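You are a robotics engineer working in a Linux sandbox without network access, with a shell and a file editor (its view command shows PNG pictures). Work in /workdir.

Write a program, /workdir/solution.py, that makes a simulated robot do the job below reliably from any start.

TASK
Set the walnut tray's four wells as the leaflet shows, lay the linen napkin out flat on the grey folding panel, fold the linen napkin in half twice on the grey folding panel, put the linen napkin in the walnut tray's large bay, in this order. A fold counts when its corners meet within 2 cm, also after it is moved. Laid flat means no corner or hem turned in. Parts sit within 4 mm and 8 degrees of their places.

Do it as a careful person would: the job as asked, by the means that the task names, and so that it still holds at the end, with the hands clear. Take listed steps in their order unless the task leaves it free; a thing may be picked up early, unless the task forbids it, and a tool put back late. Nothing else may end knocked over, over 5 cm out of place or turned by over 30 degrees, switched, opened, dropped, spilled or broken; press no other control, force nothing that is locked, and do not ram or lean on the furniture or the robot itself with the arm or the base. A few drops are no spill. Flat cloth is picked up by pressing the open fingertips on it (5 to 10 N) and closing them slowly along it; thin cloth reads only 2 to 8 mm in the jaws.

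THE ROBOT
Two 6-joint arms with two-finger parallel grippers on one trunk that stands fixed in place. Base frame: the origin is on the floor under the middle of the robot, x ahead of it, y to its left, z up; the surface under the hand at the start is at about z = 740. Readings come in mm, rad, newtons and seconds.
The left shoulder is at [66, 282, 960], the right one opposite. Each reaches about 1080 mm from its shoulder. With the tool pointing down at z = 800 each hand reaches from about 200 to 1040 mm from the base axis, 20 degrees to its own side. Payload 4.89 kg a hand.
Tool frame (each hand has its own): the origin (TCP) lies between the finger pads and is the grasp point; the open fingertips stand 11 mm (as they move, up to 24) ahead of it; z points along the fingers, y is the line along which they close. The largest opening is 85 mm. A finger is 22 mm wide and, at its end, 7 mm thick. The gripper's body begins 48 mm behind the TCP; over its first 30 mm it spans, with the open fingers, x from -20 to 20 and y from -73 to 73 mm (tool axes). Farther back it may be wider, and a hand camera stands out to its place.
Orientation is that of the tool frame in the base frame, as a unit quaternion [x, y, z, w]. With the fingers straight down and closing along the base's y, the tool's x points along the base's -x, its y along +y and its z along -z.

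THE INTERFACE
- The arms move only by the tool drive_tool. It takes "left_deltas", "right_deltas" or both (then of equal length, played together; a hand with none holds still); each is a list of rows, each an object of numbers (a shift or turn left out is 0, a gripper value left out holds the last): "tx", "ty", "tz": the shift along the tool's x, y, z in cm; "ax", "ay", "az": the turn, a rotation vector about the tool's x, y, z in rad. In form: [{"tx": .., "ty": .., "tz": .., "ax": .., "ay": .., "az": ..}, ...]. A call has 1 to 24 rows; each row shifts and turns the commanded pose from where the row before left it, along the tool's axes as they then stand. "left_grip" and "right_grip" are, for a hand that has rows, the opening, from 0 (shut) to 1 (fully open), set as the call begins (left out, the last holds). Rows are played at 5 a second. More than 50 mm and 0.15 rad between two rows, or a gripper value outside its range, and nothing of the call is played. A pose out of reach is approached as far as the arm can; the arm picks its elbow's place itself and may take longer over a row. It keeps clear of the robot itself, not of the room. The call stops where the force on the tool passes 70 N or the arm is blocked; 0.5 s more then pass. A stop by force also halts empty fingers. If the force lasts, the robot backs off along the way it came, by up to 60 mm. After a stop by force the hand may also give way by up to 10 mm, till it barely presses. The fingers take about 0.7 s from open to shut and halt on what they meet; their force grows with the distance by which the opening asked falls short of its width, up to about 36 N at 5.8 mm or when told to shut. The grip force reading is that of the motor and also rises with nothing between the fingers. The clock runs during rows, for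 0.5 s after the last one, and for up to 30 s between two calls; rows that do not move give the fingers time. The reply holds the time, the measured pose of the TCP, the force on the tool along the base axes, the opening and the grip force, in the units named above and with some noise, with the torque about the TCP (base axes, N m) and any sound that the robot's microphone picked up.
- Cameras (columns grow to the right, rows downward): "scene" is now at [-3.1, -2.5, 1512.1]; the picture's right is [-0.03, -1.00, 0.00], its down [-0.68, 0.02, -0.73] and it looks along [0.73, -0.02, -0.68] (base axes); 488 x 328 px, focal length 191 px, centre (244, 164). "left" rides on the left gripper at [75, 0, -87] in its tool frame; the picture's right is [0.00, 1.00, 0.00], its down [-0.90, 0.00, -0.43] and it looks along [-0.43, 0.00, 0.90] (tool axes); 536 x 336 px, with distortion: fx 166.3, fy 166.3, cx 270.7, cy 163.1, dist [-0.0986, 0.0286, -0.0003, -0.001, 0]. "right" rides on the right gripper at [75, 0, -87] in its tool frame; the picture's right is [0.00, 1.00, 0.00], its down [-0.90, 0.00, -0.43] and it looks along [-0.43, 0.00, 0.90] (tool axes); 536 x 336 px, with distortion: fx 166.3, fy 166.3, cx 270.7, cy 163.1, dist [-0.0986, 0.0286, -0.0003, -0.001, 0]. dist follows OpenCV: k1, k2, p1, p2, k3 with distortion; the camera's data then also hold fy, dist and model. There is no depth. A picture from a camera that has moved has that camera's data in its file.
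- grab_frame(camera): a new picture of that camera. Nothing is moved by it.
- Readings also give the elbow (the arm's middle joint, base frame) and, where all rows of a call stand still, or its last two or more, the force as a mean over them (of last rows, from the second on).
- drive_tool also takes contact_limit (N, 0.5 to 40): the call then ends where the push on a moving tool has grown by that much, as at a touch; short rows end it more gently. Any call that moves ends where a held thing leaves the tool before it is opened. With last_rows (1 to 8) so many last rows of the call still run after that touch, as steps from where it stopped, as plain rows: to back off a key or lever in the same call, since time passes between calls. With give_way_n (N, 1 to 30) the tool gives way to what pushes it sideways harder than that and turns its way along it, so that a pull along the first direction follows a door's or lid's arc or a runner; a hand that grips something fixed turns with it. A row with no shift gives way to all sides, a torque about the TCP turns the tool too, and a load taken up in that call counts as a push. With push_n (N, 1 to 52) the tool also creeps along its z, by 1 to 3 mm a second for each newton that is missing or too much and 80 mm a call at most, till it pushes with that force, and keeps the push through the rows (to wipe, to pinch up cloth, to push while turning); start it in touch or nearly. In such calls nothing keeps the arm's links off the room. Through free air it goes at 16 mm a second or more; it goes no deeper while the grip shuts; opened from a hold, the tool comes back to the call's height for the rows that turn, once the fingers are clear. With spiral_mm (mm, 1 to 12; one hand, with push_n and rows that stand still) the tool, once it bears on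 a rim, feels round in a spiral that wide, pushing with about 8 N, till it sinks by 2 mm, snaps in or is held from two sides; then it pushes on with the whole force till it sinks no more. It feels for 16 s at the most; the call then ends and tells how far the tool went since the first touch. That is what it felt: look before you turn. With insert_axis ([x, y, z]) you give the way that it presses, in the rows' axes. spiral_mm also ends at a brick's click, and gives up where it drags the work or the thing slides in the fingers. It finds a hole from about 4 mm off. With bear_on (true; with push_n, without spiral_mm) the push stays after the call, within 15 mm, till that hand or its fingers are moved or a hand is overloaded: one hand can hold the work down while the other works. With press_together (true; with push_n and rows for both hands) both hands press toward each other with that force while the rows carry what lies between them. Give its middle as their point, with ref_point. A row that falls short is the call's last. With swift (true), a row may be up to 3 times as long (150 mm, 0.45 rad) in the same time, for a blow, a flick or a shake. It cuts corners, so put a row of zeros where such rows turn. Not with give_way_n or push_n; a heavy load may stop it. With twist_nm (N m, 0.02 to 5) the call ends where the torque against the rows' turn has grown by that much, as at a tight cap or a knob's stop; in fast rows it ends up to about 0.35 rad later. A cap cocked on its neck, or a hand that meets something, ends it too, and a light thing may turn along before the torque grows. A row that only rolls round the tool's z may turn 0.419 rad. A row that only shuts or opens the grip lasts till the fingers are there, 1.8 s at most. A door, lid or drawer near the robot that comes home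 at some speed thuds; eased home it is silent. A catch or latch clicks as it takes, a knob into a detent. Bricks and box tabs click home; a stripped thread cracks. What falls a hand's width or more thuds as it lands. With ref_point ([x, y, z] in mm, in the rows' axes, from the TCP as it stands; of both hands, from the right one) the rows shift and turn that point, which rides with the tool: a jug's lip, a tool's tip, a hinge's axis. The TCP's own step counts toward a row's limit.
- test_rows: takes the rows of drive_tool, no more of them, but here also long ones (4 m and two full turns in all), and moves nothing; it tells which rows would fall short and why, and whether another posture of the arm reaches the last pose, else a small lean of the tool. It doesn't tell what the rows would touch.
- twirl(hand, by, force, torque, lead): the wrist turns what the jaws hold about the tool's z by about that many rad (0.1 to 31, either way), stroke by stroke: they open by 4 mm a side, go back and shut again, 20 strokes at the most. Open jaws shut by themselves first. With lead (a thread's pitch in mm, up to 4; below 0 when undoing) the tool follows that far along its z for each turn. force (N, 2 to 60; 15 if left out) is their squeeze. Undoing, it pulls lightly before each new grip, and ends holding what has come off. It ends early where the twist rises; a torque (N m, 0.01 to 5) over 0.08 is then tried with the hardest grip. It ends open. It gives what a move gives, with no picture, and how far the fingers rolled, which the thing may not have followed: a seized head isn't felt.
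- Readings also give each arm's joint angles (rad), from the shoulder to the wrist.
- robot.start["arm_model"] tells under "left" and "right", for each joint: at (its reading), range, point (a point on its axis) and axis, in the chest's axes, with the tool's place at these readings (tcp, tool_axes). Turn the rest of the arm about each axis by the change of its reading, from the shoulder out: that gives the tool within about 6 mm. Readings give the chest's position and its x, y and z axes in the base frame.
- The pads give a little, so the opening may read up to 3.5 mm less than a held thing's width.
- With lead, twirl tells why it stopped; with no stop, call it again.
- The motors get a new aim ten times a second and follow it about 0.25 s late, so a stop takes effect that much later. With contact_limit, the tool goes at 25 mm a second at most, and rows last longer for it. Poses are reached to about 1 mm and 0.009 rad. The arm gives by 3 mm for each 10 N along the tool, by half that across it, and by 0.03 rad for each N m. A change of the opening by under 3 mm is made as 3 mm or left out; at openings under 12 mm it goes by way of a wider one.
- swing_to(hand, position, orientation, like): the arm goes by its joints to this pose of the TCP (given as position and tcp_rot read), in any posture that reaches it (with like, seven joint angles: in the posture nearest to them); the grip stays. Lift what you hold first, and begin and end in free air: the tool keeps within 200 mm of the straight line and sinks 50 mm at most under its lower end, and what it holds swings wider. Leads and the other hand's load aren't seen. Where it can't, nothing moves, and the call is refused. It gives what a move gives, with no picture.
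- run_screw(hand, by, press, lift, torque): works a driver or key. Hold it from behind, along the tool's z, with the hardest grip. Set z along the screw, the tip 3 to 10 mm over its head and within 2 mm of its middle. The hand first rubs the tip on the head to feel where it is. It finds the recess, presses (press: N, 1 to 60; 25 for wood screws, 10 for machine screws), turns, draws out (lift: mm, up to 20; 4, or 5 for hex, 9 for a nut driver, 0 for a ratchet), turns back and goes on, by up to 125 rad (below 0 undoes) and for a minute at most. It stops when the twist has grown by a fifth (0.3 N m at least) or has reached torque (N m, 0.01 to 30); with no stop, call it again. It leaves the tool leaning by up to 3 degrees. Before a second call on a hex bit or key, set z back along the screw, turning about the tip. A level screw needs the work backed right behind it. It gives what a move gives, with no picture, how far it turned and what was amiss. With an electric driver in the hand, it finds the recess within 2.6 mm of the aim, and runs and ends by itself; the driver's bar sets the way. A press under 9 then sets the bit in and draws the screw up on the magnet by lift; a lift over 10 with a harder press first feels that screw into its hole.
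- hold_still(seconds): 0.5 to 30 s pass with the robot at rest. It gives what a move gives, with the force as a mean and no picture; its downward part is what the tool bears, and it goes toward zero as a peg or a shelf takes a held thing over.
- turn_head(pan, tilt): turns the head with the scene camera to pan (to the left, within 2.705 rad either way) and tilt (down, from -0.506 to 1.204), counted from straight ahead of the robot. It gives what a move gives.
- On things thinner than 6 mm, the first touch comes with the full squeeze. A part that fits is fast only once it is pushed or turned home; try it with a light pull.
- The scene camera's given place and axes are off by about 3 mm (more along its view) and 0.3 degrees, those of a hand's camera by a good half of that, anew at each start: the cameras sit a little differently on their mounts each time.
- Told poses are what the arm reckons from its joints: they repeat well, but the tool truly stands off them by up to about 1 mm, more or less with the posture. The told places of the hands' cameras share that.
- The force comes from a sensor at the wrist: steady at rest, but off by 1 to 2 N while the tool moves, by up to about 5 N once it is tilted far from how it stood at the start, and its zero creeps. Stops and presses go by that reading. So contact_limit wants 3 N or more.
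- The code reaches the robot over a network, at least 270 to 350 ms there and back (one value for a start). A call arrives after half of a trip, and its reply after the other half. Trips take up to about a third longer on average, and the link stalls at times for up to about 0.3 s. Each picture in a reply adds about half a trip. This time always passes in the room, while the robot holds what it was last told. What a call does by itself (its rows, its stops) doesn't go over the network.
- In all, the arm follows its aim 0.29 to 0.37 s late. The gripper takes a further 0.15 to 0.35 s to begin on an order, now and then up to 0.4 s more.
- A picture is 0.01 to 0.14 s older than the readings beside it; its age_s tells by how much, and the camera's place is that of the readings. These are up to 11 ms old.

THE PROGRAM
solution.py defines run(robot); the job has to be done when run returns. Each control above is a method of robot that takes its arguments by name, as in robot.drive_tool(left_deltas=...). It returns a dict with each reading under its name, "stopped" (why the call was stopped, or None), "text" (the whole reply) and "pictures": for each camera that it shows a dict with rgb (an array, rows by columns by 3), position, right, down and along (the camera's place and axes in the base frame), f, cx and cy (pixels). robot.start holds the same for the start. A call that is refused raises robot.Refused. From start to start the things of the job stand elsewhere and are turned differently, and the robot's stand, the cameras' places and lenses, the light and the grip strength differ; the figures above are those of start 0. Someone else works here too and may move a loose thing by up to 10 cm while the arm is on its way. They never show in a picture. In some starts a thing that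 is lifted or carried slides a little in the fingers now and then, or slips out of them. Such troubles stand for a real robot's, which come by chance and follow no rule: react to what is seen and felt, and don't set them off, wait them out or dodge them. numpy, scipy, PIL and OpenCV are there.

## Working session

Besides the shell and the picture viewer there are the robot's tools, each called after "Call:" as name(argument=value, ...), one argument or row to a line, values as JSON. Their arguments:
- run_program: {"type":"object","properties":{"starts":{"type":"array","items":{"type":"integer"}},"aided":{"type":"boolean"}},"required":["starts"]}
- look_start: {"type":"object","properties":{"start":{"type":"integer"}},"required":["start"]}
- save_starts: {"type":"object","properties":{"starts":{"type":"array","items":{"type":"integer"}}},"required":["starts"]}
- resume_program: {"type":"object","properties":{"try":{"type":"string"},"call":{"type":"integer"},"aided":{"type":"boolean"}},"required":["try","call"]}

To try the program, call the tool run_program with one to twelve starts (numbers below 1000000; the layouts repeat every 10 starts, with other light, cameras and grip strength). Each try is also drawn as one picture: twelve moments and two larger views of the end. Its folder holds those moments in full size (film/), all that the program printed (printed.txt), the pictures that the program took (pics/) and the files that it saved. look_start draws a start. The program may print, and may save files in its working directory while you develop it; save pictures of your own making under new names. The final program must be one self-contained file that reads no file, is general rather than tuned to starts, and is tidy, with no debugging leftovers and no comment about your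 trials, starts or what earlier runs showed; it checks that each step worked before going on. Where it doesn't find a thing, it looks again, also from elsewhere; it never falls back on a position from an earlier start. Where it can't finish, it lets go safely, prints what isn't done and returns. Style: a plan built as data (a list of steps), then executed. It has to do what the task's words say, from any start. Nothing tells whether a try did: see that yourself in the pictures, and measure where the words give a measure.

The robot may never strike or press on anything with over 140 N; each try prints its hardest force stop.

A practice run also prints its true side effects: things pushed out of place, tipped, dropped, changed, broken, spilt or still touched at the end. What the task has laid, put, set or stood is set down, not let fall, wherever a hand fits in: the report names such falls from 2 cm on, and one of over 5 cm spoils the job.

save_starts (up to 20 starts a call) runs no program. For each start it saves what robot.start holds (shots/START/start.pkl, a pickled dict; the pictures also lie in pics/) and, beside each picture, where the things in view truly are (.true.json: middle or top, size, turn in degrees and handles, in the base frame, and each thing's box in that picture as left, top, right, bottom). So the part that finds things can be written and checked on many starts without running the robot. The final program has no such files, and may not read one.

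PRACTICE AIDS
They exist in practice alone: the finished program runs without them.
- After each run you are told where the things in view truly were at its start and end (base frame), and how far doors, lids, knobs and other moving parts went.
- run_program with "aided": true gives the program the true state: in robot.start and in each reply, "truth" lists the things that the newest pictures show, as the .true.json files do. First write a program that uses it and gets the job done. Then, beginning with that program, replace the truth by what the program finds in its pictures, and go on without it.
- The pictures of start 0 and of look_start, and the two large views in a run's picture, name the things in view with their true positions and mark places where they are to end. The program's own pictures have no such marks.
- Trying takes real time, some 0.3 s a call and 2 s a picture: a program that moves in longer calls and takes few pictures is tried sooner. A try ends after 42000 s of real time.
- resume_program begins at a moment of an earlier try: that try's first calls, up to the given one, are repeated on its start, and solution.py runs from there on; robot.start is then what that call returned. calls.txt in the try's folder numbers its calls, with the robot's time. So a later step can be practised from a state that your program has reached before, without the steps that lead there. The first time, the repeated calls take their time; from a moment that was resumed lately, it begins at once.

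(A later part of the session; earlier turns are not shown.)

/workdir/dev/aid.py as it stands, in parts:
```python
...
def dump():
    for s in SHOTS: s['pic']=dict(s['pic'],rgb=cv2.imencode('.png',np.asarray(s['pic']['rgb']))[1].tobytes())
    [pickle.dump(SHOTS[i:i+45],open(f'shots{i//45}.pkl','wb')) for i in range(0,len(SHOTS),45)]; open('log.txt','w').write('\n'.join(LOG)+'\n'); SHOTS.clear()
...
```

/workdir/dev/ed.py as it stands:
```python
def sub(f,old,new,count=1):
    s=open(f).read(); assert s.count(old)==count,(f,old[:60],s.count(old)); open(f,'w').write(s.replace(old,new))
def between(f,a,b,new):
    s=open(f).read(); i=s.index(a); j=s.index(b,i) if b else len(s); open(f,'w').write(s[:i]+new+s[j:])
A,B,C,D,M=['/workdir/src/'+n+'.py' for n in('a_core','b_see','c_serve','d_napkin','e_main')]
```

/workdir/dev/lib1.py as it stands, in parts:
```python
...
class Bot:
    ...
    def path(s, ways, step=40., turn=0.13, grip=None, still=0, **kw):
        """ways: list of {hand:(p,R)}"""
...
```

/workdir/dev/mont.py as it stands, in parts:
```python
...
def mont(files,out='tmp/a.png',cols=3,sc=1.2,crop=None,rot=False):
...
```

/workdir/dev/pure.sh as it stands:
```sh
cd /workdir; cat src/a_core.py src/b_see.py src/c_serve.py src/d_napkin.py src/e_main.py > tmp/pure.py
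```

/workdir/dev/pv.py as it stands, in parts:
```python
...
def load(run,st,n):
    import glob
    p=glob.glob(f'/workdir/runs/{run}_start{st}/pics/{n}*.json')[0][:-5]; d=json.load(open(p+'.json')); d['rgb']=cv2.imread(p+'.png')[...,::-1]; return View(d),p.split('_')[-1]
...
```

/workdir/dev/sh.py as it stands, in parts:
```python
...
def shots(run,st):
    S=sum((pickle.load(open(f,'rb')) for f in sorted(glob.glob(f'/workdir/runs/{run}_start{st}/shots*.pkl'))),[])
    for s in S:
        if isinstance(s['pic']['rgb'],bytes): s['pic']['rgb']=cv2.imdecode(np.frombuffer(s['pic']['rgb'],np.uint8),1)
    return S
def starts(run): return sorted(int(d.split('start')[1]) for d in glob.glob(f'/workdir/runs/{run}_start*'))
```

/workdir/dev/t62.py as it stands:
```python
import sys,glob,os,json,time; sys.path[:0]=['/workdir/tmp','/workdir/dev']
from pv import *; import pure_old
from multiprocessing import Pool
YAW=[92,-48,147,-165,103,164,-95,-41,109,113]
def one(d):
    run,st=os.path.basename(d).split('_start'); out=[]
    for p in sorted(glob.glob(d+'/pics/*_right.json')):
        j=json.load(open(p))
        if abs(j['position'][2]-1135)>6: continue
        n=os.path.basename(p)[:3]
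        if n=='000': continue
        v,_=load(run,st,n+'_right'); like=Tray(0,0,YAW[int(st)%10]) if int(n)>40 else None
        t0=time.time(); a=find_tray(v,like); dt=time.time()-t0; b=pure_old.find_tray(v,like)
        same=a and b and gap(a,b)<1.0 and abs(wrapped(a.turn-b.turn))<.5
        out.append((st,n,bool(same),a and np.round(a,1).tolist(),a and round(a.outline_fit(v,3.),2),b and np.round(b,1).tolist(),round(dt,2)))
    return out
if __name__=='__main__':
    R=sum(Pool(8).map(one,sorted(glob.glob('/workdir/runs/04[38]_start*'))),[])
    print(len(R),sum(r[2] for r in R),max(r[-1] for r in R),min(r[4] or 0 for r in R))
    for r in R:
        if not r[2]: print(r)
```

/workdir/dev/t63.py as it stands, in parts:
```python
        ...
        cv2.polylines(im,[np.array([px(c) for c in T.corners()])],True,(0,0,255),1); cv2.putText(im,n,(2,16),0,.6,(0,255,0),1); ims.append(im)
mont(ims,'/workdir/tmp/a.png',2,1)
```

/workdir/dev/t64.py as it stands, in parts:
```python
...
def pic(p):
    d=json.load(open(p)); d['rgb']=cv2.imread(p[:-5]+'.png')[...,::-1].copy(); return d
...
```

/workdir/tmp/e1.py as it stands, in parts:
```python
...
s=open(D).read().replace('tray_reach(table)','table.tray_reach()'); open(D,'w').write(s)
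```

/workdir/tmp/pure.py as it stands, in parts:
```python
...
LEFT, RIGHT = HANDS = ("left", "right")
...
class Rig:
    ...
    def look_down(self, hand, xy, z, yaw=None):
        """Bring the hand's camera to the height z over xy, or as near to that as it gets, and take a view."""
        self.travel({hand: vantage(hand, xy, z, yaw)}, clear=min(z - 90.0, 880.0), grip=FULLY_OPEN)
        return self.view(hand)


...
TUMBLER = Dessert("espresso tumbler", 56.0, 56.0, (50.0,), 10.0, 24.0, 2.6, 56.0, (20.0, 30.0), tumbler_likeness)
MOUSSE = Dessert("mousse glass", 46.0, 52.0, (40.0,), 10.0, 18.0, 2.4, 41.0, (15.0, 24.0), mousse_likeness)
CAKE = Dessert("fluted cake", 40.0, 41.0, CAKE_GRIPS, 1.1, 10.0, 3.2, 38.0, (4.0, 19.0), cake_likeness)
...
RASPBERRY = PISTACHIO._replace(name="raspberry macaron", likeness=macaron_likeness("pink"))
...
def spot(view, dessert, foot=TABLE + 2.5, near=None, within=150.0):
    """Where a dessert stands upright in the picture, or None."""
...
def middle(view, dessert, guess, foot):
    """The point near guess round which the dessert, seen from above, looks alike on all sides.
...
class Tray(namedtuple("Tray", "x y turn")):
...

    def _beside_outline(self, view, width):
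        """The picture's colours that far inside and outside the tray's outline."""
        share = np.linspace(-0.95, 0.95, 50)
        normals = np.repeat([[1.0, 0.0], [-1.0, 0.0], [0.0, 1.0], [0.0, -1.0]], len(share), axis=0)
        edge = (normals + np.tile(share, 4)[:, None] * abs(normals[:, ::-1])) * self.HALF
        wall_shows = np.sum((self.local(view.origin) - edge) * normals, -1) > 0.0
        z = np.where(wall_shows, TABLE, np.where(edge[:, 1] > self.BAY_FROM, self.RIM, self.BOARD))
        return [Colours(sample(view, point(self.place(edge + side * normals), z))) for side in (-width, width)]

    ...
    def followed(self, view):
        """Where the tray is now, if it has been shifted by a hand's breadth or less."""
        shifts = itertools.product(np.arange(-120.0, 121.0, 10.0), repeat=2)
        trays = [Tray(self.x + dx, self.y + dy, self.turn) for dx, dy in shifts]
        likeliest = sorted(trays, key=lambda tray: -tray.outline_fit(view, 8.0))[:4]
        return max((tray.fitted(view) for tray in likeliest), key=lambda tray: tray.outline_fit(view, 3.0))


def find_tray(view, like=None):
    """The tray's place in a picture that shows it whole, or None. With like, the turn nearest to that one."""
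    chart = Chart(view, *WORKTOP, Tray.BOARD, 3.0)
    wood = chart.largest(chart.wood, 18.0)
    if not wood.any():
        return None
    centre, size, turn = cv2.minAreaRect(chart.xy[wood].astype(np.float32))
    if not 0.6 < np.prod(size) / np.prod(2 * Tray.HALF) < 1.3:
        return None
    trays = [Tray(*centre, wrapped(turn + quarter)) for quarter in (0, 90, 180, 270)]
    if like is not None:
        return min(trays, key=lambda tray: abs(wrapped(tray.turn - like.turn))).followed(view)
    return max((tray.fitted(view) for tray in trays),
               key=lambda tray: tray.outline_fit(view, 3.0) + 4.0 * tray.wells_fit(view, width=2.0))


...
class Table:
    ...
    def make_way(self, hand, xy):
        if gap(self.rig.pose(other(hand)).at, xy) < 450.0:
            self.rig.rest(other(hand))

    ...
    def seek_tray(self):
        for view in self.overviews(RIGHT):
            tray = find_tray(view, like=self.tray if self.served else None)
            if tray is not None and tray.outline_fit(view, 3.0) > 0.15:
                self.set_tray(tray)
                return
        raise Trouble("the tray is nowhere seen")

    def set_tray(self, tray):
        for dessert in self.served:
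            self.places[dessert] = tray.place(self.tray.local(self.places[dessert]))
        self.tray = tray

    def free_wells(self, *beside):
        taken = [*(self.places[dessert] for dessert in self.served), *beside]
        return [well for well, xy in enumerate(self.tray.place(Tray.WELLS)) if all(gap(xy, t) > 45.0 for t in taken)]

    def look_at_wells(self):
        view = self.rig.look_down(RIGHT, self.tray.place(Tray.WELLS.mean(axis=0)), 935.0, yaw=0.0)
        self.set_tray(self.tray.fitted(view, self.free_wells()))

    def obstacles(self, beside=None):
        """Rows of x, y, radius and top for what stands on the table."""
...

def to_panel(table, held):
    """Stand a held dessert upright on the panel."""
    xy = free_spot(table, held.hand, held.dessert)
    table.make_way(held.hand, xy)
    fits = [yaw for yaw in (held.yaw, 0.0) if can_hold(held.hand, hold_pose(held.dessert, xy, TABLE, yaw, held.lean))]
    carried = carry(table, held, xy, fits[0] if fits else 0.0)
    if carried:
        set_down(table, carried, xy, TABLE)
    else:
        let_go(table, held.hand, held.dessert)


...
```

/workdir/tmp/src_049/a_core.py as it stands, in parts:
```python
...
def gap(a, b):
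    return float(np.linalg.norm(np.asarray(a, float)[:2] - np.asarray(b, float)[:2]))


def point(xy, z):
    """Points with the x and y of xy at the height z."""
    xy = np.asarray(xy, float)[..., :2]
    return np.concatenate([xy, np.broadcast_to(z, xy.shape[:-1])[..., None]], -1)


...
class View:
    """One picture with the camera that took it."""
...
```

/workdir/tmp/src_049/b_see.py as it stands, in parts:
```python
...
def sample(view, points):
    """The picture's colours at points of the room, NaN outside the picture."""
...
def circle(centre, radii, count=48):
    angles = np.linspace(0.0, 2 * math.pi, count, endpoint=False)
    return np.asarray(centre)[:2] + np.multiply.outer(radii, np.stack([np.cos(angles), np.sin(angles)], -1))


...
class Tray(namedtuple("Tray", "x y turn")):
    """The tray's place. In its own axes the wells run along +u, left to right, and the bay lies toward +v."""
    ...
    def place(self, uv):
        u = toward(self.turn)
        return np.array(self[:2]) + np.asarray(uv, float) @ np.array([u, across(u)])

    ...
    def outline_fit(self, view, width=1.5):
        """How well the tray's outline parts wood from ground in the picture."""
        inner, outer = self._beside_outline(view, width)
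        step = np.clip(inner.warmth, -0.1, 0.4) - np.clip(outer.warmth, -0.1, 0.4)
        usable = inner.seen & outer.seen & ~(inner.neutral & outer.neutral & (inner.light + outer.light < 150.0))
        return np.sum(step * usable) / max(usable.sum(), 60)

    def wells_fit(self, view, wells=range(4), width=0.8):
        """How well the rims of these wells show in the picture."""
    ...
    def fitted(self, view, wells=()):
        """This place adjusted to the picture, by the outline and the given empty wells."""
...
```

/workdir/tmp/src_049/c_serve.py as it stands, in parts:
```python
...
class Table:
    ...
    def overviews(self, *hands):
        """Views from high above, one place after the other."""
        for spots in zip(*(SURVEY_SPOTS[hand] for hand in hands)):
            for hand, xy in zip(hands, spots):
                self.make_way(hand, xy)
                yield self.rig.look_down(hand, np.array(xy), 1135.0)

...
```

```bash
cd /workdir && python3 - <<'EOF'
import sys; sys.path.insert(0,'dev')
from ed import *
sub(B,"np.clip(inner.warmth, -0.1, 0.4) - np.clip(outer.warmth, -0.1, 0.4)","np.clip(inner.warmth, -0.3, 0.4) - np.clip(outer.warmth, -0.3, 0.4)")
EOF
bash dev/pure.sh; cat > dev/t67.py <<'EOF'
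import sys; sys.path[:0]=['/workdir/tmp','/workdir/dev']
from t64 import *; from sh import *
TR=[(814,-429,92),(846,-443,-48),(864,-445,147),(772,-373,-165),(831,-428,103),(811,-616,164),(848,-434,-95),(810,-435,-41),(816,-458,109),(842,-484,113)]
def views():
    for d in sorted(glob.glob('/workdir/runs/04[389]_start*')):
        P=sorted(glob.glob(d+'/pics/*_right.json'))[1:]; yield int(d.split('start')[1]),View(pic(P[0]))
    for run in ('036','037','038','039','041','042'):
        for st in starts(run):
            S=[s for s in shots(run,st)[:4] if s['cam']=='right' and gap(s['pic']['position'],(750,-440))<9]
            if S: yield st,View(S[0]['pic'])
if __name__=='__main__':
    rows=[]; V=list(views()); pickle.dump(V,open('tmp/overviews.pkl','wb'))
    for st,v in V:
        T=Tray(*TR[st%10]).fitted(v); O=Tray(T.x,T.y,T.turn+180).fitted(v)
        rows.append((st,T.outline_fit(v,3.)-O.outline_fit(v,3.),4*T.wells_fit(v,width=2.),4*O.wells_fit(v,width=2.)))
    A=np.array(rows); m=A[:,1]+A[:,2]-A[:,3]; np.set_printoptions(suppress=True,precision=3,linewidth=200)
    print(len(A),A[:,1:].mean(0),A[:,1:].std(0)); print(np.c_[A,m][np.argsort(m)[:8]])
EOF
OMP_NUM_THREADS=1 timeout 570 python3 dev/t67.py
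```

```text
77 [ 0.023  0.277 -0.111] [0.023 0.129 0.017]
[[740.     -0.012  -0.09   -0.12    0.019]
 [684.      0.004   0.031  -0.084   0.119]
 [710.     -0.002   0.016  -0.122   0.136]
 [660.      0.      0.05   -0.109   0.16 ]
 [663.      0.004   0.072  -0.094   0.17 ]
 [680.      0.007   0.057  -0.123   0.187]
 [669.      0.03    0.06   -0.103   0.193]
 [642.      0.008   0.067  -0.12    0.195]]
```

```bash
cd /workdir && cat > dev/t68.py <<'EOF'
import sys; sys.path[:0]=['/workdir/tmp','/workdir/dev']
from t67 import *; from mont import mont
V=dict(pickle.load(open('tmp/overviews.pkl','rb'))); ims=[]
def draw(v,T,tag):
    U,W=np.meshgrid(np.arange(-150,150,.7),np.arange(-175,175,.7)); im=np.ascontiguousarray(np.nan_to_num(sample(v,point(T.place(np.stack([U,W],-1)),751.))*1.3).clip(0,255).astype(np.uint8)[...,::-1])
    for w in Tray.WELLS: cv2.circle(im,(int((w[0]+150)/.7),int((w[1]+175)/.7)),1,(0,0,255),1)
    cv2.putText(im,tag,(2,16),0,.6,(0,255,0),1); ims.append(im); print(tag,np.round(T,1),4*T.wells_fit(v,width=2.))
for st in (740,684):
    draw(V[st],Tray(*TR[st%10]).fitted(V[st]),str(st))
P=sorted(glob.glob('runs/049_start740/pics/*_right.json'))
v=View(pic(P[3])); draw(v,Tray(*TR[0]).fitted(v),'740 close')
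mont(ims,'tmp/a.png',3,1)
EOF
python3 dev/t68.py
```

```text
740 [ 808.8 -431.    92. ] -0.08973567
684 [ 829.4 -433.1  102.3] 0.030776182
740 close [ 816.1 -430.2   91.8] 0.31834558
```

View /workdir/tmp/a.png

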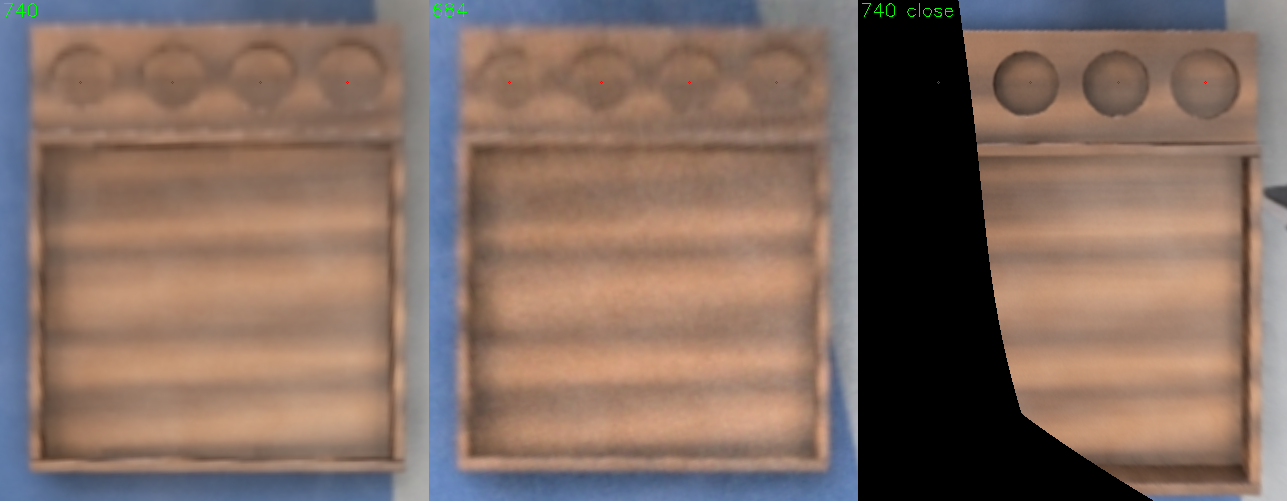

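```bash
cd /workdir && cat > dev/t69.py <<'EOF'
import sys; sys.path[:0]=['/workdir/tmp','/workdir/dev']
from t67 import *
V=pickle.load(open('tmp/overviews.pkl','rb')); np.set_printoptions(suppress=True,precision=3,linewidth=200)
F=[(st,v,[Tray(T.x,T.y,T.turn+q).fitted(v) for q in (0,90,180,270)]) for st,v in V for T in [Tray(*TR[st%10])]]
for sh,wd in (((0,),2.),((-2.5,0,2.5),2.),((-4,-2,0,2,4),2.),((-4,-2,0,2,4),1.5)):
    A=np.array([[t.outline_fit(v,3.)+4*max(Tray(t.x+a,t.y+b,t.turn).wells_fit(v,width=wd) for a in sh for b in sh) for t in ts] for st,v,ts in F])
    m=A[:,0]-A[:,1:].max(1); print(sh,wd,m.mean(),np.sort(m)[:6])
EOF
OMP_NUM_THREADS=1 timeout 570 python3 dev/t69.py
```

```text
(0,) 2.0 0.4115635836858086 [0.018 0.119 0.137 0.16  0.17  0.187]
(-2.5, 0, 2.5) 2.0 0.42351546129129486 [0.135 0.216 0.262 0.278 0.279 0.279]
(-4, -2, 0, 2, 4) 2.0 0.39294594226017737 [0.191 0.22  0.221 0.225 0.24  0.25 ]
(-4, -2, 0, 2, 4) 1.5 0.3498216024356834 [0.146 0.161 0.162 0.169 0.186 0.195]
```

```bash
cd /workdir && python3 - <<'EOF'
import sys; sys.path.insert(0,'dev')
from ed import *
sub(B,'''    return max((tray.fitted(view) for tray in trays),
               key=lambda tray: tray.outline_fit(view, 3.0) + 4.0 * tray.wells_fit(view, width=2.0))
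''','''
    def likeness(tray):
        wells = max(nearby.wells_fit(view, width=2.0) for nearby in tray.shifts(4.0, 2.0))
        return tray.outline_fit(view, 3.0) + 4.0 * wells
    return max((tray.fitted(view) for tray in trays), key=likeness)
''')
sub(B,'''        shifts = itertools.product(np.arange(-120.0, 121.0, 10.0), repeat=2)
        trays = [Tray(self.x + dx, self.y + dy, self.turn) for dx, dy in shifts]
        likeliest = sorted(trays, key=lambda tray: -tray.outline_fit(view, 8.0))[:4]
''','''        likeliest = sorted(self.shifts(120.0, 10.0), key=lambda tray: -tray.outline_fit(view, 8.0))[:4]
''')
sub(B,'''    def _beside_outline(''','''    def shifts(self, reach, step):
        """The tray at the places of a grid round this one."""
        steps = np.arange(-reach, reach + step / 2, step)
        return [Tray(self.x + dx, self.y + dy, self.turn) for dx, dy in itertools.product(steps, repeat=2)]

    def _beside_outline(''')
sub(C,'''            to_panel(table, held)
        elif held:''','''            to_panel(table, held)
            if seen.foot > Tray.FLOOR:
                table.look_at_wells()
        elif held:''')
sub(C,'''    def look_at_wells(self):
        view = self.rig.look_down(RIGHT, self.tray.place(Tray.WELLS.mean(axis=0)), 935.0, yaw=0.0)
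        self.set_tray(self.tray.fitted(view, self.free_wells()))
''','''    def look_at_wells(self):
        xy = self.tray.place(Tray.WELLS.mean(axis=0))
        self.make_way(RIGHT, xy)
        self.set_tray(self.tray.fitted(self.rig.look_down(RIGHT, xy, 935.0, yaw=0.0), self.free_wells()))
''')
EOF
bash dev/pure.sh; cat > dev/t70.py <<'EOF'
import sys,pickle; sys.path[:0]=['/workdir/tmp','/workdir/dev']
from pure import *
from multiprocessing import Pool
cv2.setNumThreads(1)
R=pickle.load(open('/workdir/tmp/closeups.pkl','rb'))
def one(i):
    r=R[i]; T=Tray(*r['T']); v=View(r['pic'],r['shift']); w=r['well']; d=[TUMBLER,MOUSSE,CAKE,RASPBERRY][w]; foot=Tray.FLOOR+23*(w==3)
    xy=spot(v,d,foot,near=T.place(Tray.WELLS[w]),within=20.)
    if xy is None or (r['st']==743 and r['n']>470): return None
    return r['st'],r['n'],w,gap(middle(v,d,xy,foot),T.fitted(v).place(Tray.WELLS[w]))
if __name__=='__main__':
    np.set_printoptions(suppress=True,precision=2,linewidth=200)
    A=np.array([a for a in Pool(2).map(one,range(len(R))) if a])
    for w in range(4):
        B=A[A[:,2]==w]; print(w,len(B),np.percentile(B[:,3],[50,90]),B[np.argsort(-B[:,3])[:4]][:,[0,1,3]].round(1).tolist())
EOF
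OMP_NUM_THREADS=1 python3 dev/t70.py; sed -i 's/Pool(8)/Pool(2)/; s/04\[38\]/04[389]/; s/<1.0 and abs(wrapped(a.turn-b.turn))<.5/<3.0 and abs(wrapped(a.turn-b.turn))<1/' dev/t62.py; OMP_NUM_THREADS=1 python3 dev/t62.py | cut -c1-120
```

```text
0 92 [0.84 1.61] [[721.0, 69.0, 4.3], [721.0, 72.0, 4.0], [734.0, 276.0, 2.4], [734.0, 412.0, 2.3]]
1 90 [0.78 1.41] [[712.0, 203.0, 2.1], [712.0, 98.0, 2.1], [715.0, 80.0, 1.8], [730.0, 416.0, 1.7]]
2 100 [1.11 1.86] [[710.0, 185.0, 3.2], [725.0, 243.0, 2.6], [725.0, 131.0, 2.5], [725.0, 241.0, 2.4]]
3 90 [0.87 1.72] [[714.0, 236.0, 2.2], [714.0, 245.0, 2.1], [714.0, 390.0, 2.1], [731.0, 228.0, 1.9]]
135 114 0.45 0
('710', '450', False, [783.9, -407.9, 67.8], np.float64(0.06), None, 0.41)
('712', '324', False, [863.7, -532.8, 146.6], np.float64(0.34), None, 0.43)
('712', '341', False, [865.1, -443.5, 146.3], np.float64(0.32), None, 0.41)
('715', '371', False, [800.0, -636.7, 130.0], np.float64(0.04), None, 0.38)
('718', '380', False, [784.7, -479.5, 160.6], np.float64(0.04), None, 0.41)
('720', '412', False, [815.1, -427.6, 92.0], np.float64(0.32), None, 0.43)
('721', '377', False, [844.6, -555.2, -87.4], np.float64(0.03), None, 0.4)
('722', '337', False, [862.8, -537.3, -213.2], np.float64(0.37), None, 0.41)
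('722', '354', False, [861.0, -446.8, 146.2], np.float64(0.38), None, 0.42)
('722', '356', False, [862.4, -446.6, 146.0], np.float64(0.41), None, 0.43)
('722', '358', False, [862.3, -446.8, 146.0], np.float64(0.35), None, 0.41)
('722', '360', False, [861.2, -446.3, 146.2], np.float64(0.39), None, 0.42)
('725', '006', False, [809.7, -614.1, 164.5], np.float64(0.43), [812.1, -612.3, 164.4], 0.33)
('727', '443', False, [750.8, -669.8, -5.9], np.float64(0.06), None, 0.4)
('728', '407', False, [782.6, -459.7, 73.2], np.float64(0.04), None, 0.4)
('731', '358', False, [876.3, -508.6, -9.5], np.float64(0.04), None, 0.38)
('732', '341', False, None, None, None, 0.01)
('733', '418', False, [779.8, -443.2, 160.2], np.float64(0.04), None, 0.39)
('737', '391', False, [811.3, -531.6, -39.7], np.float64(0.42), [823.9, -515.8, -39.5], 0.41)
('739', '391', False, [826.3, -458.0, 112.8], np.float64(0.18), None, 0.42)
('742', '352', False, [801.0, -453.8, 104.5], np.float64(0.06), None, 0.39)
```

```bash
cd /workdir && python3 - <<'EOF'
import sys; sys.path.insert(0,'dev')
from ed import *
sub(C,"tray.outline_fit(view, 3.0) > 0.15","tray.outline_fit(view, 3.0) > 0.2")
EOF
bash dev/pure.sh; cp tmp/pure.py solution.py && python3 dev/names.py; python3 -c "import solution" && mkdir -p tmp/src_050 && cp src/*.py tmp/src_050/; diff tmp/src_049 src
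```

```text
unused ['run'] ['run']
table missing set()
rig missing set()
long []
diff tmp/src_049/b_see.py src/b_see.py
185a186,190
>     def shifts(self, reach, step):
>         """The tray at the places of a grid round this one."""
>         steps = np.arange(-reach, reach + step / 2, step)
>         return [Tray(self.x + dx, self.y + dy, self.turn) for dx, dy in itertools.product(steps, repeat=2)]
> 
204c209
<         step = np.clip(inner.warmth, -0.1, 0.4) - np.clip(outer.warmth, -0.1, 0.4)
---
>         step = np.clip(inner.warmth, -0.3, 0.4) - np.clip(outer.warmth, -0.3, 0.4)
229,231c234
<         shifts = itertools.product(np.arange(-120.0, 121.0, 10.0), repeat=2)
<         trays = [Tray(self.x + dx, self.y + dy, self.turn) for dx, dy in shifts]
<         likeliest = sorted(trays, key=lambda tray: -tray.outline_fit(view, 8.0))[:4]
---
>         likeliest = sorted(self.shifts(120.0, 10.0), key=lambda tray: -tray.outline_fit(view, 8.0))[:4]
247,248c250,254
<     return max((tray.fitted(view) for tray in trays),
<                key=lambda tray: tray.outline_fit(view, 3.0) + 4.0 * tray.wells_fit(view, width=2.0))
---
> 
>     def likeness(tray):
>         wells = max(nearby.wells_fit(view, width=2.0) for nearby in tray.shifts(4.0, 2.0))
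>         return tray.outline_fit(view, 3.0) + 4.0 * wells
>     return max((tray.fitted(view) for tray in trays), key=likeness)
diff tmp/src_049/c_serve.py src/c_serve.py
63c63
<             if tray is not None and tray.outline_fit(view, 3.0) > 0.15:
---
>             if tray is not None and tray.outline_fit(view, 3.0) > 0.2:
78,79c78,80
<         view = self.rig.look_down(RIGHT, self.tray.place(Tray.WELLS.mean(axis=0)), 935.0, yaw=0.0)
<         self.set_tray(self.tray.fitted(view, self.free_wells()))
---
>         xy = self.tray.place(Tray.WELLS.mean(axis=0))
>         self.make_way(RIGHT, xy)
>         self.set_tray(self.tray.fitted(self.rig.look_down(RIGHT, xy, 935.0, yaw=0.0), self.free_wells()))
427a429,430
>             if seen.foot > Tray.FLOOR:
>                 table.look_at_wells()
```

Call:
run_program(
  starts=[744,745,746,747,748,749,750,751,752,753,754,755],
  aided=false,
)

```text
start 744: the program ran to its end; ended at 673 s after 348 calls; force stops 0; side effects: none; picture: runs/050_start744/film.png
truly, at the start (base frame, mm): walnut tray middle [831.0, -428.0, 748.0], turned 103.0 degrees; espresso tumbler middle [789.0, 310.0, 773.0], turned 23.0 degrees; mousse glass middle [645.0, 137.0, 771.0], turned 39.0 degrees; fluted cake middle [797.0, 220.0, 765.0], turned 148.0 degrees; pistachio macaron middle [643.0, 223.0, 756.0], turned 111.0 degrees; raspberry macaron middle [724.0, 409.0, 751.0], turned 125.0 degrees; linen napkin middle [983.0, 324.0, 749.0], its own corners [[999.0, 182.0, 741.0], [868.0, 201.0, 742.0], [905.0, 474.0, 741.0], [1053.0, 450.0, 741.0]], 48% lying open; grey folding panel top [830.0, -100.0, 740.0], turned 0.0 degrees; walnut tray's large bay top [794.0, -437.0, 747.0], turned 103.0 degrees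; slate platter middle [716.0, 220.0, 742.0], turned -95.0 degrees
truly, at the end (base frame, mm): walnut tray middle [831.0, -428.0, 748.0], turned 103.0 degrees; espresso tumbler middle [966.0, -493.0, 775.0], turned 19.0 degrees; mousse glass middle [952.0, -431.0, 773.0], turned 40.0 degrees; fluted cake middle [940.0, -371.0, 767.0], turned 147.0 degrees; pistachio macaron middle [925.0, -311.0, 758.0], turned 112.0 degrees; raspberry macaron middle [926.0, -311.0, 781.0], turned 124.0 degrees; linen napkin middle [780.0, -446.0, 750.0], its own corners [[721.0, -538.0, 755.0], [725.0, -532.0, 756.0], [722.0, -526.0, 753.0], [727.0, -538.0, 752.0]], 26% lying open; grey folding panel top [830.0, -100.0, 740.0], turned 0.0 degrees; walnut tray's large bay top [794.0, -437.0, 747.0], turned 103.0 degrees; slate platter middle [728.0, 228.0, 742.0], turned -101.0 degrees
All steps are done.

start 745: the program ran to its end; ended at 648 s after 326 calls; force stops 0; side effects: none; picture: runs/050_start745/film.png
truly, at the start (base frame, mm): walnut tray middle [811.0, -616.0, 748.0], turned 164.0 degrees; espresso tumbler middle [720.0, 334.0, 768.0], turned 173.0 degrees; mousse glass middle [609.0, -87.0, 766.0], turned 150.0 degrees; fluted cake middle [707.0, 234.0, 764.0], turned -36.0 degrees; pistachio macaron middle [858.0, 271.0, 751.0], turned -173.0 degrees; raspberry macaron middle [648.0, 72.0, 756.0], turned 34.0 degrees; linen napkin middle [978.0, 216.0, 748.0], its own corners [[1019.0, 77.0, 741.0], [892.0, 69.0, 742.0], [875.0, 354.0, 741.0], [1034.0, 354.0, 741.0]], 49% lying open; grey folding panel top [830.0, -200.0, 740.0], turned 0.0 degrees; walnut tray's large bay top [800.0, -653.0, 747.0], turned 164.0 degrees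; slate platter middle [717.0, 121.0, 742.0], turned -89.0 degrees
truly, at the end (base frame, mm): walnut tray middle [811.0, -616.0, 748.0], turned 164.0 degrees; espresso tumbler middle [932.0, -528.0, 775.0], turned 173.0 degrees; mousse glass middle [871.0, -511.0, 773.0], turned 150.0 degrees; fluted cake middle [811.0, -494.0, 767.0], turned -33.0 degrees; pistachio macaron middle [751.0, -476.0, 758.0], turned -174.0 degrees; raspberry macaron middle [753.0, -478.0, 781.0], turned 34.0 degrees; linen napkin middle [790.0, -661.0, 750.0], its own corners [[697.0, -715.0, 755.0], [704.0, -713.0, 754.0], [703.0, -709.0, 753.0], [700.0, -720.0, 750.0]], 26% lying open; grey folding panel top [830.0, -200.0, 740.0], turned 0.0 degrees; walnut tray's large bay top [800.0, -653.0, 747.0], turned 164.0 degrees; slate platter middle [730.0, 120.0, 742.0], turned -89.0 degrees
All steps are done.

start 746: the program ran to its end; ended at 697 s after 344 calls; force stops 0; side effects: none; picture: runs/050_start746/film.png
truly, at the start (base frame, mm): walnut tray middle [848.0, -434.0, 748.0], turned -95.0 degrees; espresso tumbler middle [689.0, 170.0, 773.0], turned -63.0 degrees; mousse glass middle [649.0, 73.0, 771.0], turned -56.0 degrees; fluted cake middle [645.0, 261.0, 760.0], turned 33.0 degrees; pistachio macaron middle [768.0, 23.0, 756.0], turned 18.0 degrees; raspberry macaron middle [715.0, 279.0, 751.0], turned 82.0 degrees; linen napkin middle [1011.0, 180.0, 751.0], its own corners [[1025.0, 38.0, 741.0], [896.0, 54.0, 742.0], [937.0, 335.0, 741.0], [1088.0, 306.0, 742.0]], 47% lying open; grey folding panel top [830.0, -200.0, 740.0], turned 0.0 degrees; walnut tray's large bay top [886.0, -438.0, 747.0], turned -95.0 degrees;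 slate platter middle [723.0, 110.0, 742.0], turned -89.0 degrees
truly, at the end (base frame, mm): walnut tray middle [849.0, -436.0, 748.0], turned -94.0 degrees; espresso tumbler middle [739.0, -335.0, 775.0], turned -63.0 degrees; mousse glass middle [734.0, -398.0, 773.0], turned -55.0 degrees; fluted cake middle [729.0, -459.0, 767.0], turned 34.0 degrees; pistachio macaron middle [725.0, -520.0, 758.0], turned 18.0 degrees; raspberry macaron middle [726.0, -520.0, 781.0], turned 82.0 degrees; linen napkin middle [887.0, -444.0, 750.0], its own corners [[805.0, -516.0, 752.0], [810.0, -512.0, 754.0], [812.0, -509.0, 754.0], [808.0, -518.0, 749.0]], 26% lying open; grey folding panel top [830.0, -200.0, 740.0], turned 0.0 degrees; walnut tray's large bay top [887.0, -439.0, 747.0], turned -94.0 degrees; slate platter middle [741.0, 109.0, 742.0], turned -89.0 degrees
All steps are done.

start 747: the program ran to its end; ended at 761 s after 384 calls; force stops 0; side effects: none; picture: runs/050_start747/film.png
truly, at the start (base frame, mm): walnut tray middle [810.0, -435.0, 748.0], turned -41.0 degrees; espresso tumbler middle [857.0, 275.0, 768.0], turned -41.0 degrees; mousse glass middle [633.0, 32.0, 769.0], turned 148.0 degrees; fluted cake middle [757.0, 32.0, 765.0], turned 88.0 degrees; pistachio macaron middle [604.0, 108.0, 754.0], turned -10.0 degrees; raspberry macaron middle [753.0, 128.0, 756.0], turned 7.0 degrees; linen napkin middle [999.0, 136.0, 748.0], its own corners [[973.0, 1.0, 741.0], [862.0, 36.0, 742.0], [950.0, 297.0, 741.0], [1085.0, 242.0, 741.0]], 48% lying open; grey folding panel top [830.0, -200.0, 740.0], turned 0.0 degrees; walnut tray's large bay top [835.0, -406.0, 747.0], turned -41.0 degrees; slate platter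 middle [716.0, 140.0, 742.0], turned -94.0 degrees
truly, at the end (base frame, mm): walnut tray middle [811.0, -438.0, 748.0], turned -40.0 degrees; espresso tumbler middle [664.0, -469.0, 775.0], turned -41.0 degrees; mousse glass middle [713.0, -510.0, 773.0], turned 151.0 degrees; fluted cake middle [761.0, -549.0, 767.0], turned 92.0 degrees; pistachio macaron middle [807.0, -587.0, 758.0], turned -6.0 degrees; raspberry macaron middle [808.0, -587.0, 781.0], turned 8.0 degrees; linen napkin middle [841.0, -408.0, 750.0], its own corners [[853.0, -516.0, 749.0], [851.0, -511.0, 755.0], [851.0, -510.0, 755.0], [856.0, -513.0, 748.0]], 26% lying open; grey folding panel top [830.0, -200.0, 740.0], turned 0.0 degrees; walnut tray's large bay top [836.0, -409.0, 747.0], turned -40.0 degrees; slate platter middle [716.0, 140.0, 742.0], turned -94.0 degrees
All steps are done.

start 748: the program ran to its end; ended at 709 s after 375 calls; force stops 0; side effects: none; picture: runs/050_start748/film.png
truly, at the start (base frame, mm): walnut tray middle [816.0, -458.0, 748.0], turned 109.0 degrees; espresso tumbler middle [789.0, 337.0, 773.0], turned -90.0 degrees; mousse glass middle [599.0, 54.0, 766.0], turned 38.0 degrees; fluted cake middle [695.0, 462.0, 760.0], turned 17.0 degrees; pistachio macaron middle [692.0, 348.0, 756.0], turned -86.0 degrees; raspberry macaron middle [627.0, 279.0, 755.0], turned 132.0 degrees; linen napkin middle [982.0, 348.0, 749.0], its own corners [[939.0, 210.0, 741.0], [831.0, 276.0, 741.0], [968.0, 517.0, 741.0], [1094.0, 436.0, 741.0]], 48% lying open; grey folding panel top [830.0, -50.0, 740.0], turned 0.0 degrees; walnut tray's large bay top [780.0, -470.0, 747.0], turned 109.0 degrees; slate platter middle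 [730.0, 272.0, 742.0], turned -90.0 degrees
truly, at the end (base frame, mm): walnut tray middle [816.0, -458.0, 748.0], turned 109.0 degrees; espresso tumbler middle [957.0, -508.0, 775.0], turned -89.0 degrees; mousse glass middle [936.0, -447.0, 773.0], turned 38.0 degrees; fluted cake middle [917.0, -390.0, 767.0], turned 12.0 degrees; pistachio macaron middle [898.0, -332.0, 758.0], turned -85.0 degrees; raspberry macaron middle [898.0, -331.0, 781.0], turned 133.0 degrees; linen napkin middle [767.0, -478.0, 750.0], its own corners [[719.0, -577.0, 752.0], [721.0, -569.0, 754.0], [720.0, -567.0, 754.0], [724.0, -576.0, 750.0]], 26% lying open; grey folding panel top [830.0, -50.0, 740.0], turned 0.0 degrees; walnut tray's large bay top [780.0, -470.0, 747.0], turned 109.0 degrees; slate platter middle [727.0, 269.0, 742.0], turned -88.0 degrees
All steps are done.

start 749: the program ran to its end; ended at 675 s after 341 calls; force stops 0; side effects: none; picture: runs/050_start749/film.png
truly, at the start (base frame, mm): walnut tray middle [842.0, -484.0, 748.0], turned 113.0 degrees; espresso tumbler middle [660.0, 376.0, 772.0], turned 55.0 degrees; mousse glass middle [790.0, 420.0, 766.0], turned -88.0 degrees; fluted cake middle [619.0, 277.0, 764.0], turned -73.0 degrees; pistachio macaron middle [748.0, 249.0, 756.0], turned -48.0 degrees; raspberry macaron middle [638.0, 191.0, 756.0], turned 59.0 degrees; linen napkin middle [1016.0, 359.0, 750.0], its own corners [[1024.0, 215.0, 741.0], [899.0, 247.0, 741.0], [954.0, 509.0, 768.0], [1092.0, 484.0, 741.0]], 43% lying open; grey folding panel top [830.0, -50.0, 740.0], turned 0.0 degrees; walnut tray's large bay top [807.0, -499.0, 747.0], turned 113.0 degrees; slate platter middle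 [728.0, 264.0, 742.0], turned -92.0 degrees
truly, at the end (base frame, mm): walnut tray middle [842.0, -484.0, 748.0], turned 113.0 degrees; espresso tumbler middle [987.0, -525.0, 775.0], turned 52.0 degrees; mousse glass middle [962.0, -465.0, 773.0], turned -91.0 degrees; fluted cake middle [938.0, -408.0, 767.0], turned -75.0 degrees; pistachio macaron middle [914.0, -351.0, 758.0], turned -48.0 degrees; raspberry macaron middle [914.0, -352.0, 781.0], turned 58.0 degrees; linen napkin middle [793.0, -509.0, 750.0], its own corners [[754.0, -609.0, 756.0], [755.0, -605.0, 756.0], [751.0, -601.0, 754.0], [760.0, -609.0, 750.0]], 26% lying open; grey folding panel top [830.0, -50.0, 740.0], turned 0.0 degrees; walnut tray's large bay top [807.0, -499.0, 747.0], turned 113.0 degrees; slate platter middle [740.0, 273.0, 742.0], turned -98.0 degrees
All steps are done.

start 750: the program ran to its end; ended at 702 s after 375 calls; force stops 0; side effects: none; picture: runs/050_start750/film.png
truly, at the start (base frame, mm): walnut tray middle [814.0, -429.0, 748.0], turned 92.0 degrees; espresso tumbler middle [742.0, 311.0, 773.0], turned -92.0 degrees; mousse glass middle [641.0, 291.0, 771.0], turned -137.0 degrees; fluted cake middle [738.0, 148.0, 765.0], turned -48.0 degrees; pistachio macaron middle [805.0, 165.0, 756.0], turned -179.0 degrees; raspberry macaron middle [764.0, 431.0, 751.0], turned -95.0 degrees; linen napkin middle [1008.0, 349.0, 749.0], its own corners [[986.0, 214.0, 741.0], [872.0, 244.0, 742.0], [1000.0, 499.0, 777.0], [1082.0, 463.0, 741.0]], 45% lying open; grey folding panel top [830.0, -100.0, 740.0], turned 0.0 degrees; walnut tray's large bay top [776.0, -431.0, 747.0], turned 92.0 degrees; slate platter middle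 [730.0, 215.0, 742.0], turned -90.0 degrees
truly, at the end (base frame, mm): walnut tray middle [814.0, -429.0, 748.0], turned 92.0 degrees; espresso tumbler middle [936.0, -519.0, 775.0], turned -91.0 degrees; mousse glass middle [934.0, -455.0, 773.0], turned -138.0 degrees; fluted cake middle [931.0, -395.0, 767.0], turned -49.0 degrees; pistachio macaron middle [930.0, -333.0, 758.0], turned -178.0 degrees; raspberry macaron middle [929.0, -331.0, 781.0], turned -96.0 degrees; linen napkin middle [761.0, -436.0, 750.0], its own corners [[686.0, -515.0, 752.0], [690.0, -507.0, 755.0], [689.0, -506.0, 755.0], [689.0, -516.0, 749.0]], 26% lying open; grey folding panel top [830.0, -100.0, 740.0], turned 0.0 degrees; walnut tray's large bay top [776.0, -431.0, 747.0], turned 92.0 degrees; slate platter middle [730.0, 215.0, 742.0], turned -90.0 degrees
All steps are done.

start 751: the program ran to its end; ended at 671 s after 330 calls; force stops 0; side effects: none; picture: runs/050_start751/film.png
truly, at the start (base frame, mm): walnut tray middle [846.0, -443.0, 748.0], turned -48.0 degrees; espresso tumbler middle [787.0, 299.0, 768.0], turned -165.0 degrees; mousse glass middle [602.0, 34.0, 769.0], turned 90.0 degrees; fluted cake middle [635.0, 100.0, 765.0], turned -130.0 degrees; pistachio macaron middle [720.0, 43.0, 756.0], turned -65.0 degrees; raspberry macaron middle [702.0, 174.0, 756.0], turned -157.0 degrees; linen napkin middle [991.0, 209.0, 748.0], its own corners [[961.0, 67.0, 741.0], [845.0, 124.0, 742.0], [969.0, 378.0, 741.0], [1105.0, 307.0, 741.0]], 48% lying open; grey folding panel top [830.0, -200.0, 740.0], turned 0.0 degrees; walnut tray's large bay top [874.0, -417.0, 747.0], turned -48.0 degrees; slate platter middle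 [718.0, 116.0, 742.0], turned -94.0 degrees
truly, at the end (base frame, mm): walnut tray middle [846.0, -443.0, 748.0], turned -47.0 degrees; espresso tumbler middle [696.0, -455.0, 775.0], turned -165.0 degrees; mousse glass middle [740.0, -502.0, 773.0], turned 92.0 degrees; fluted cake middle [781.0, -547.0, 767.0], turned -129.0 degrees; pistachio macaron middle [822.0, -591.0, 758.0], turned -65.0 degrees; raspberry macaron middle [823.0, -592.0, 781.0], turned -156.0 degrees; linen napkin middle [879.0, -419.0, 750.0], its own corners [[874.0, -528.0, 757.0], [874.0, -518.0, 755.0], [872.0, -519.0, 755.0], [880.0, -527.0, 749.0]], 26% lying open; grey folding panel top [830.0, -200.0, 740.0], turned 0.0 degrees; walnut tray's large bay top [874.0, -418.0, 747.0], turned -47.0 degrees; slate platter middle [729.0, 125.0, 742.0], turned -99.0 degrees
All steps are done.

start 752: the program ran to its end; ended at 679 s after 340 calls; force stops 0; side effects: none; picture: runs/050_start752/film.png
truly, at the start (base frame, mm): walnut tray middle [864.0, -445.0, 748.0], turned 147.0 degrees; espresso tumbler middle [759.0, 170.0, 773.0], turned -72.0 degrees; mousse glass middle [687.0, 55.0, 771.0], turned -111.0 degrees; fluted cake middle [657.0, 146.0, 765.0], turned 28.0 degrees; pistachio macaron middle [782.0, 32.0, 756.0], turned -172.0 degrees; raspberry macaron middle [762.0, 287.0, 751.0], turned -29.0 degrees; linen napkin middle [960.0, 204.0, 749.0], its own corners [[986.0, 64.0, 741.0], [855.0, 73.0, 743.0], [875.0, 351.0, 741.0], [1062.0, 333.0, 741.0]], 47% lying open; grey folding panel top [830.0, -200.0, 740.0], turned 0.0 degrees; walnut tray's large bay top [844.0, -476.0, 747.0], turned 147.0 degrees; slate platter middle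 [717.0, 128.0, 742.0], turned -89.0 degrees
truly, at the end (base frame, mm): walnut tray middle [863.0, -447.0, 748.0], turned 147.0 degrees; espresso tumbler middle [1006.0, -400.0, 775.0], turned -80.0 degrees; mousse glass middle [951.0, -365.0, 773.0], turned -112.0 degrees; fluted cake middle [899.0, -331.0, 767.0], turned 15.0 degrees; pistachio macaron middle [847.0, -298.0, 758.0], turned -172.0 degrees; raspberry macaron middle [847.0, -299.0, 781.0], turned -29.0 degrees; linen napkin middle [838.0, -478.0, 750.0], its own corners [[817.0, -373.0, 761.0], [814.0, -381.0, 762.0], [820.0, -382.0, 759.0], [821.0, -418.0, 748.0]], 26% lying open; grey folding panel top [830.0, -200.0, 740.0], turned 0.0 degrees; walnut tray's large bay top [842.0, -479.0, 747.0], turned 147.0 degrees; slate platter middle [729.0, 129.0, 742.0], turned -89.0 degrees
All steps are done.

start 753: the program ran to its end; ended at 932 s after 471 calls; force stops 0; side effects: none; picture: runs/050_start753/film.png
truly, at the start (base frame, mm): walnut tray middle [772.0, -373.0, 748.0], turned -165.0 degrees; espresso tumbler middle [630.0, 159.0, 773.0], turned -65.0 degrees; mousse glass middle [868.0, 385.0, 766.0], turned -80.0 degrees; fluted cake middle [795.0, 299.0, 765.0], turned -19.0 degrees; pistachio macaron middle [800.0, 197.0, 756.0], turned 2.0 degrees; raspberry macaron middle [770.0, 423.0, 751.0], turned -126.0 degrees; linen napkin middle [999.0, 253.0, 750.0], its own corners [[973.0, 112.0, 741.0], [855.0, 163.0, 742.0], [1002.0, 404.0, 778.0], [1095.0, 357.0, 741.0]], 44% lying open; grey folding panel top [830.0, -100.0, 740.0], turned 0.0 degrees; walnut tray's large bay top [782.0, -410.0, 747.0], turned -165.0 degrees; slate platter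 middle [715.0, 230.0, 742.0], turned -90.0 degrees
truly, at the end (base frame, mm): walnut tray middle [772.0, -411.0, 748.0], turned -165.0 degrees; espresso tumbler middle [831.0, -273.0, 775.0], turned -64.0 degrees; mousse glass middle [770.0, -289.0, 773.0], turned -79.0 degrees; fluted cake middle [710.0, -305.0, 767.0], turned -18.0 degrees; pistachio macaron middle [651.0, -321.0, 758.0], turned 3.0 degrees; raspberry macaron middle [652.0, -321.0, 781.0], turned -125.0 degrees; linen napkin middle [783.0, -55.0, 742.0], its own corners [[938.0, -206.0, 745.0], [639.0, -189.0, 768.0], [651.0, 95.0, 741.0], [939.0, 99.0, 741.0]], 94% lying open; grey folding panel top [830.0, -100.0, 740.0], turned 0.0 degrees; walnut tray's large bay top [782.0, -448.0, 747.0], turned -165.0 degrees; slate platter middle [715.0, 230.0, 742.0], turned -90.0 degrees
Stopped: the napkin does not lie flat. Not done: lay the napkin out flat on the panel; fold the napkin in half; fold the napkin in half again; put the napkin in the large bay; put the tray back; look over the wells once more

start 754: the program ran to its end; ended at 695 s after 352 calls; force stops 0; side effects: none; picture: runs/050_start754/film.png
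truly, at the start (base frame, mm): walnut tray middle [831.0, -428.0, 748.0], turned 103.0 degrees; espresso tumbler middle [789.0, 310.0, 773.0], turned 23.0 degrees; mousse glass middle [645.0, 137.0, 771.0], turned 39.0 degrees; fluted cake middle [797.0, 220.0, 765.0], turned 148.0 degrees; pistachio macaron middle [643.0, 223.0, 756.0], turned 111.0 degrees; raspberry macaron middle [724.0, 409.0, 751.0], turned 125.0 degrees; linen napkin middle [983.0, 324.0, 749.0], its own corners [[999.0, 182.0, 741.0], [868.0, 201.0, 742.0], [905.0, 474.0, 741.0], [1053.0, 450.0, 741.0]], 48% lying open; grey folding panel top [830.0, -100.0, 740.0], turned 0.0 degrees; walnut tray's large bay top [794.0, -437.0, 747.0], turned 103.0 degrees; slate platter middle [716.0, 220.0, 742.0], turned -95.0 degrees
truly, at the end (base frame, mm): walnut tray middle [831.0, -428.0, 748.0], turned 103.0 degrees; espresso tumbler middle [966.0, -493.0, 775.0], turned 22.0 degrees; mousse glass middle [953.0, -431.0, 773.0], turned 39.0 degrees; fluted cake middle [939.0, -372.0, 767.0], turned 146.0 degrees; pistachio macaron middle [926.0, -311.0, 758.0], turned 111.0 degrees; raspberry macaron middle [926.0, -311.0, 781.0], turned 124.0 degrees; linen napkin middle [780.0, -444.0, 750.0], its own corners [[722.0, -536.0, 754.0], [725.0, -533.0, 755.0], [723.0, -528.0, 753.0], [727.0, -536.0, 749.0]], 26% lying open; grey folding panel top [830.0, -100.0, 740.0], turned 0.0 degrees; walnut tray's large bay top [794.0, -437.0, 747.0], turned 103.0 degrees; slate platter middle [715.0, 220.0, 742.0], turned -95.0 degrees
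All steps are done.

start 755: the program ran to its end; ended at 720 s after 359 calls; force stops 0; side effects: none; picture: runs/050_start755/film.png
truly, at the start (base frame, mm): walnut tray middle [811.0, -616.0, 748.0], turned 164.0 degrees; espresso tumbler middle [720.0, 334.0, 768.0], turned 173.0 degrees; mousse glass middle [609.0, -87.0, 766.0], turned 150.0 degrees; fluted cake middle [707.0, 234.0, 764.0], turned -36.0 degrees; pistachio macaron middle [858.0, 271.0, 751.0], turned -173.0 degrees; raspberry macaron middle [648.0, 72.0, 756.0], turned 34.0 degrees; linen napkin middle [978.0, 216.0, 748.0], its own corners [[1019.0, 77.0, 741.0], [892.0, 69.0, 742.0], [875.0, 354.0, 741.0], [1034.0, 354.0, 741.0]], 49% lying open; grey folding panel top [830.0, -200.0, 740.0], turned 0.0 degrees; walnut tray's large bay top [800.0, -653.0, 747.0], turned 164.0 degrees; slate platter middle [717.0, 121.0, 742.0], turned -89.0 degrees
truly, at the end (base frame, mm): walnut tray middle [811.0, -616.0, 748.0], turned 164.0 degrees; espresso tumbler middle [933.0, -529.0, 775.0], turned 173.0 degrees; mousse glass middle [870.0, -511.0, 773.0], turned 150.0 degrees; fluted cake middle [811.0, -494.0, 767.0], turned -33.0 degrees; pistachio macaron middle [751.0, -477.0, 758.0], turned -172.0 degrees; raspberry macaron middle [752.0, -477.0, 781.0], turned 34.0 degrees; linen napkin middle [792.0, -662.0, 750.0], its own corners [[699.0, -714.0, 755.0], [704.0, -713.0, 755.0], [703.0, -709.0, 754.0], [702.0, -718.0, 750.0]], 26% lying open; grey folding panel top [830.0, -200.0, 740.0], turned 0.0 degrees; walnut tray's large bay top [800.0, -653.0, 747.0], turned 164.0 degrees; slate platter middle [730.0, 121.0, 742.0], turned -89.0 degrees
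All steps are done.
```

```bash
cd /workdir; cat > dev/pl.py <<'EOF'
import glob,json,os,sys
out=[]
for p in sorted(glob.glob(f'/workdir/runs/{sys.argv[1]}_start{sys.argv[2]}/pics/*.json'))[-int(sys.argv[3]):]:
    j=json.load(open(p)); out.append(os.path.basename(p)[:5]+'(%d,%d,%d)'%tuple(j['position']))
print(' '.join(out))
G=[l.split()[0] for l in open(f'/workdir/runs/{sys.argv[1]}_start{sys.argv[2]}/calls.txt') if 'grab_frame' in l]; print('calls',' '.join(G[-int(sys.argv[3]):]))
EOF
python3 dev/pl.py 050 753 14; python3 dev/pl.py 050 752 16
```

```text
383_r(700,-54,1109) 386_l(610,-57,1039) 397_l(611,-28,1039) 407_l(608,-93,1040) 418_l(606,-84,1039) 437_r(701,-54,1110) 440_l(604,-88,1039) 451_l(603,-53,1040) 461_l(601,-35,1039) 471_l(600,-55,1040) 491_r(701,-54,1110) 500_r(700,-56,1110) 512_r(700,-54,1110) 525_r(701,-54,1109)
calls 335 338 348 358 368 386 389 399 409 419 437 446 458 470
297_r(697,-157,1110) 312_r(697,-88,1111) 314_r(617,-90,1021) 325_r(620,-81,1018) 332_r(704,-237,918) 340_r(677,-75,1019) 352_r(618,-117,1021) 360_r(912,-557,1133) 368_r(820,-566,1040) 370_r(802,-672,880) 377_r(750,-440,1135) 379_r(923,-347,936) 381_r(1005,-396,935) 383_r(950,-362,935) 385_r(898,-328,936) 387_r(846,-297,934)
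calls 254 268 270 280 286 294 305 312 319 321 328 330 332 334 336 338
```

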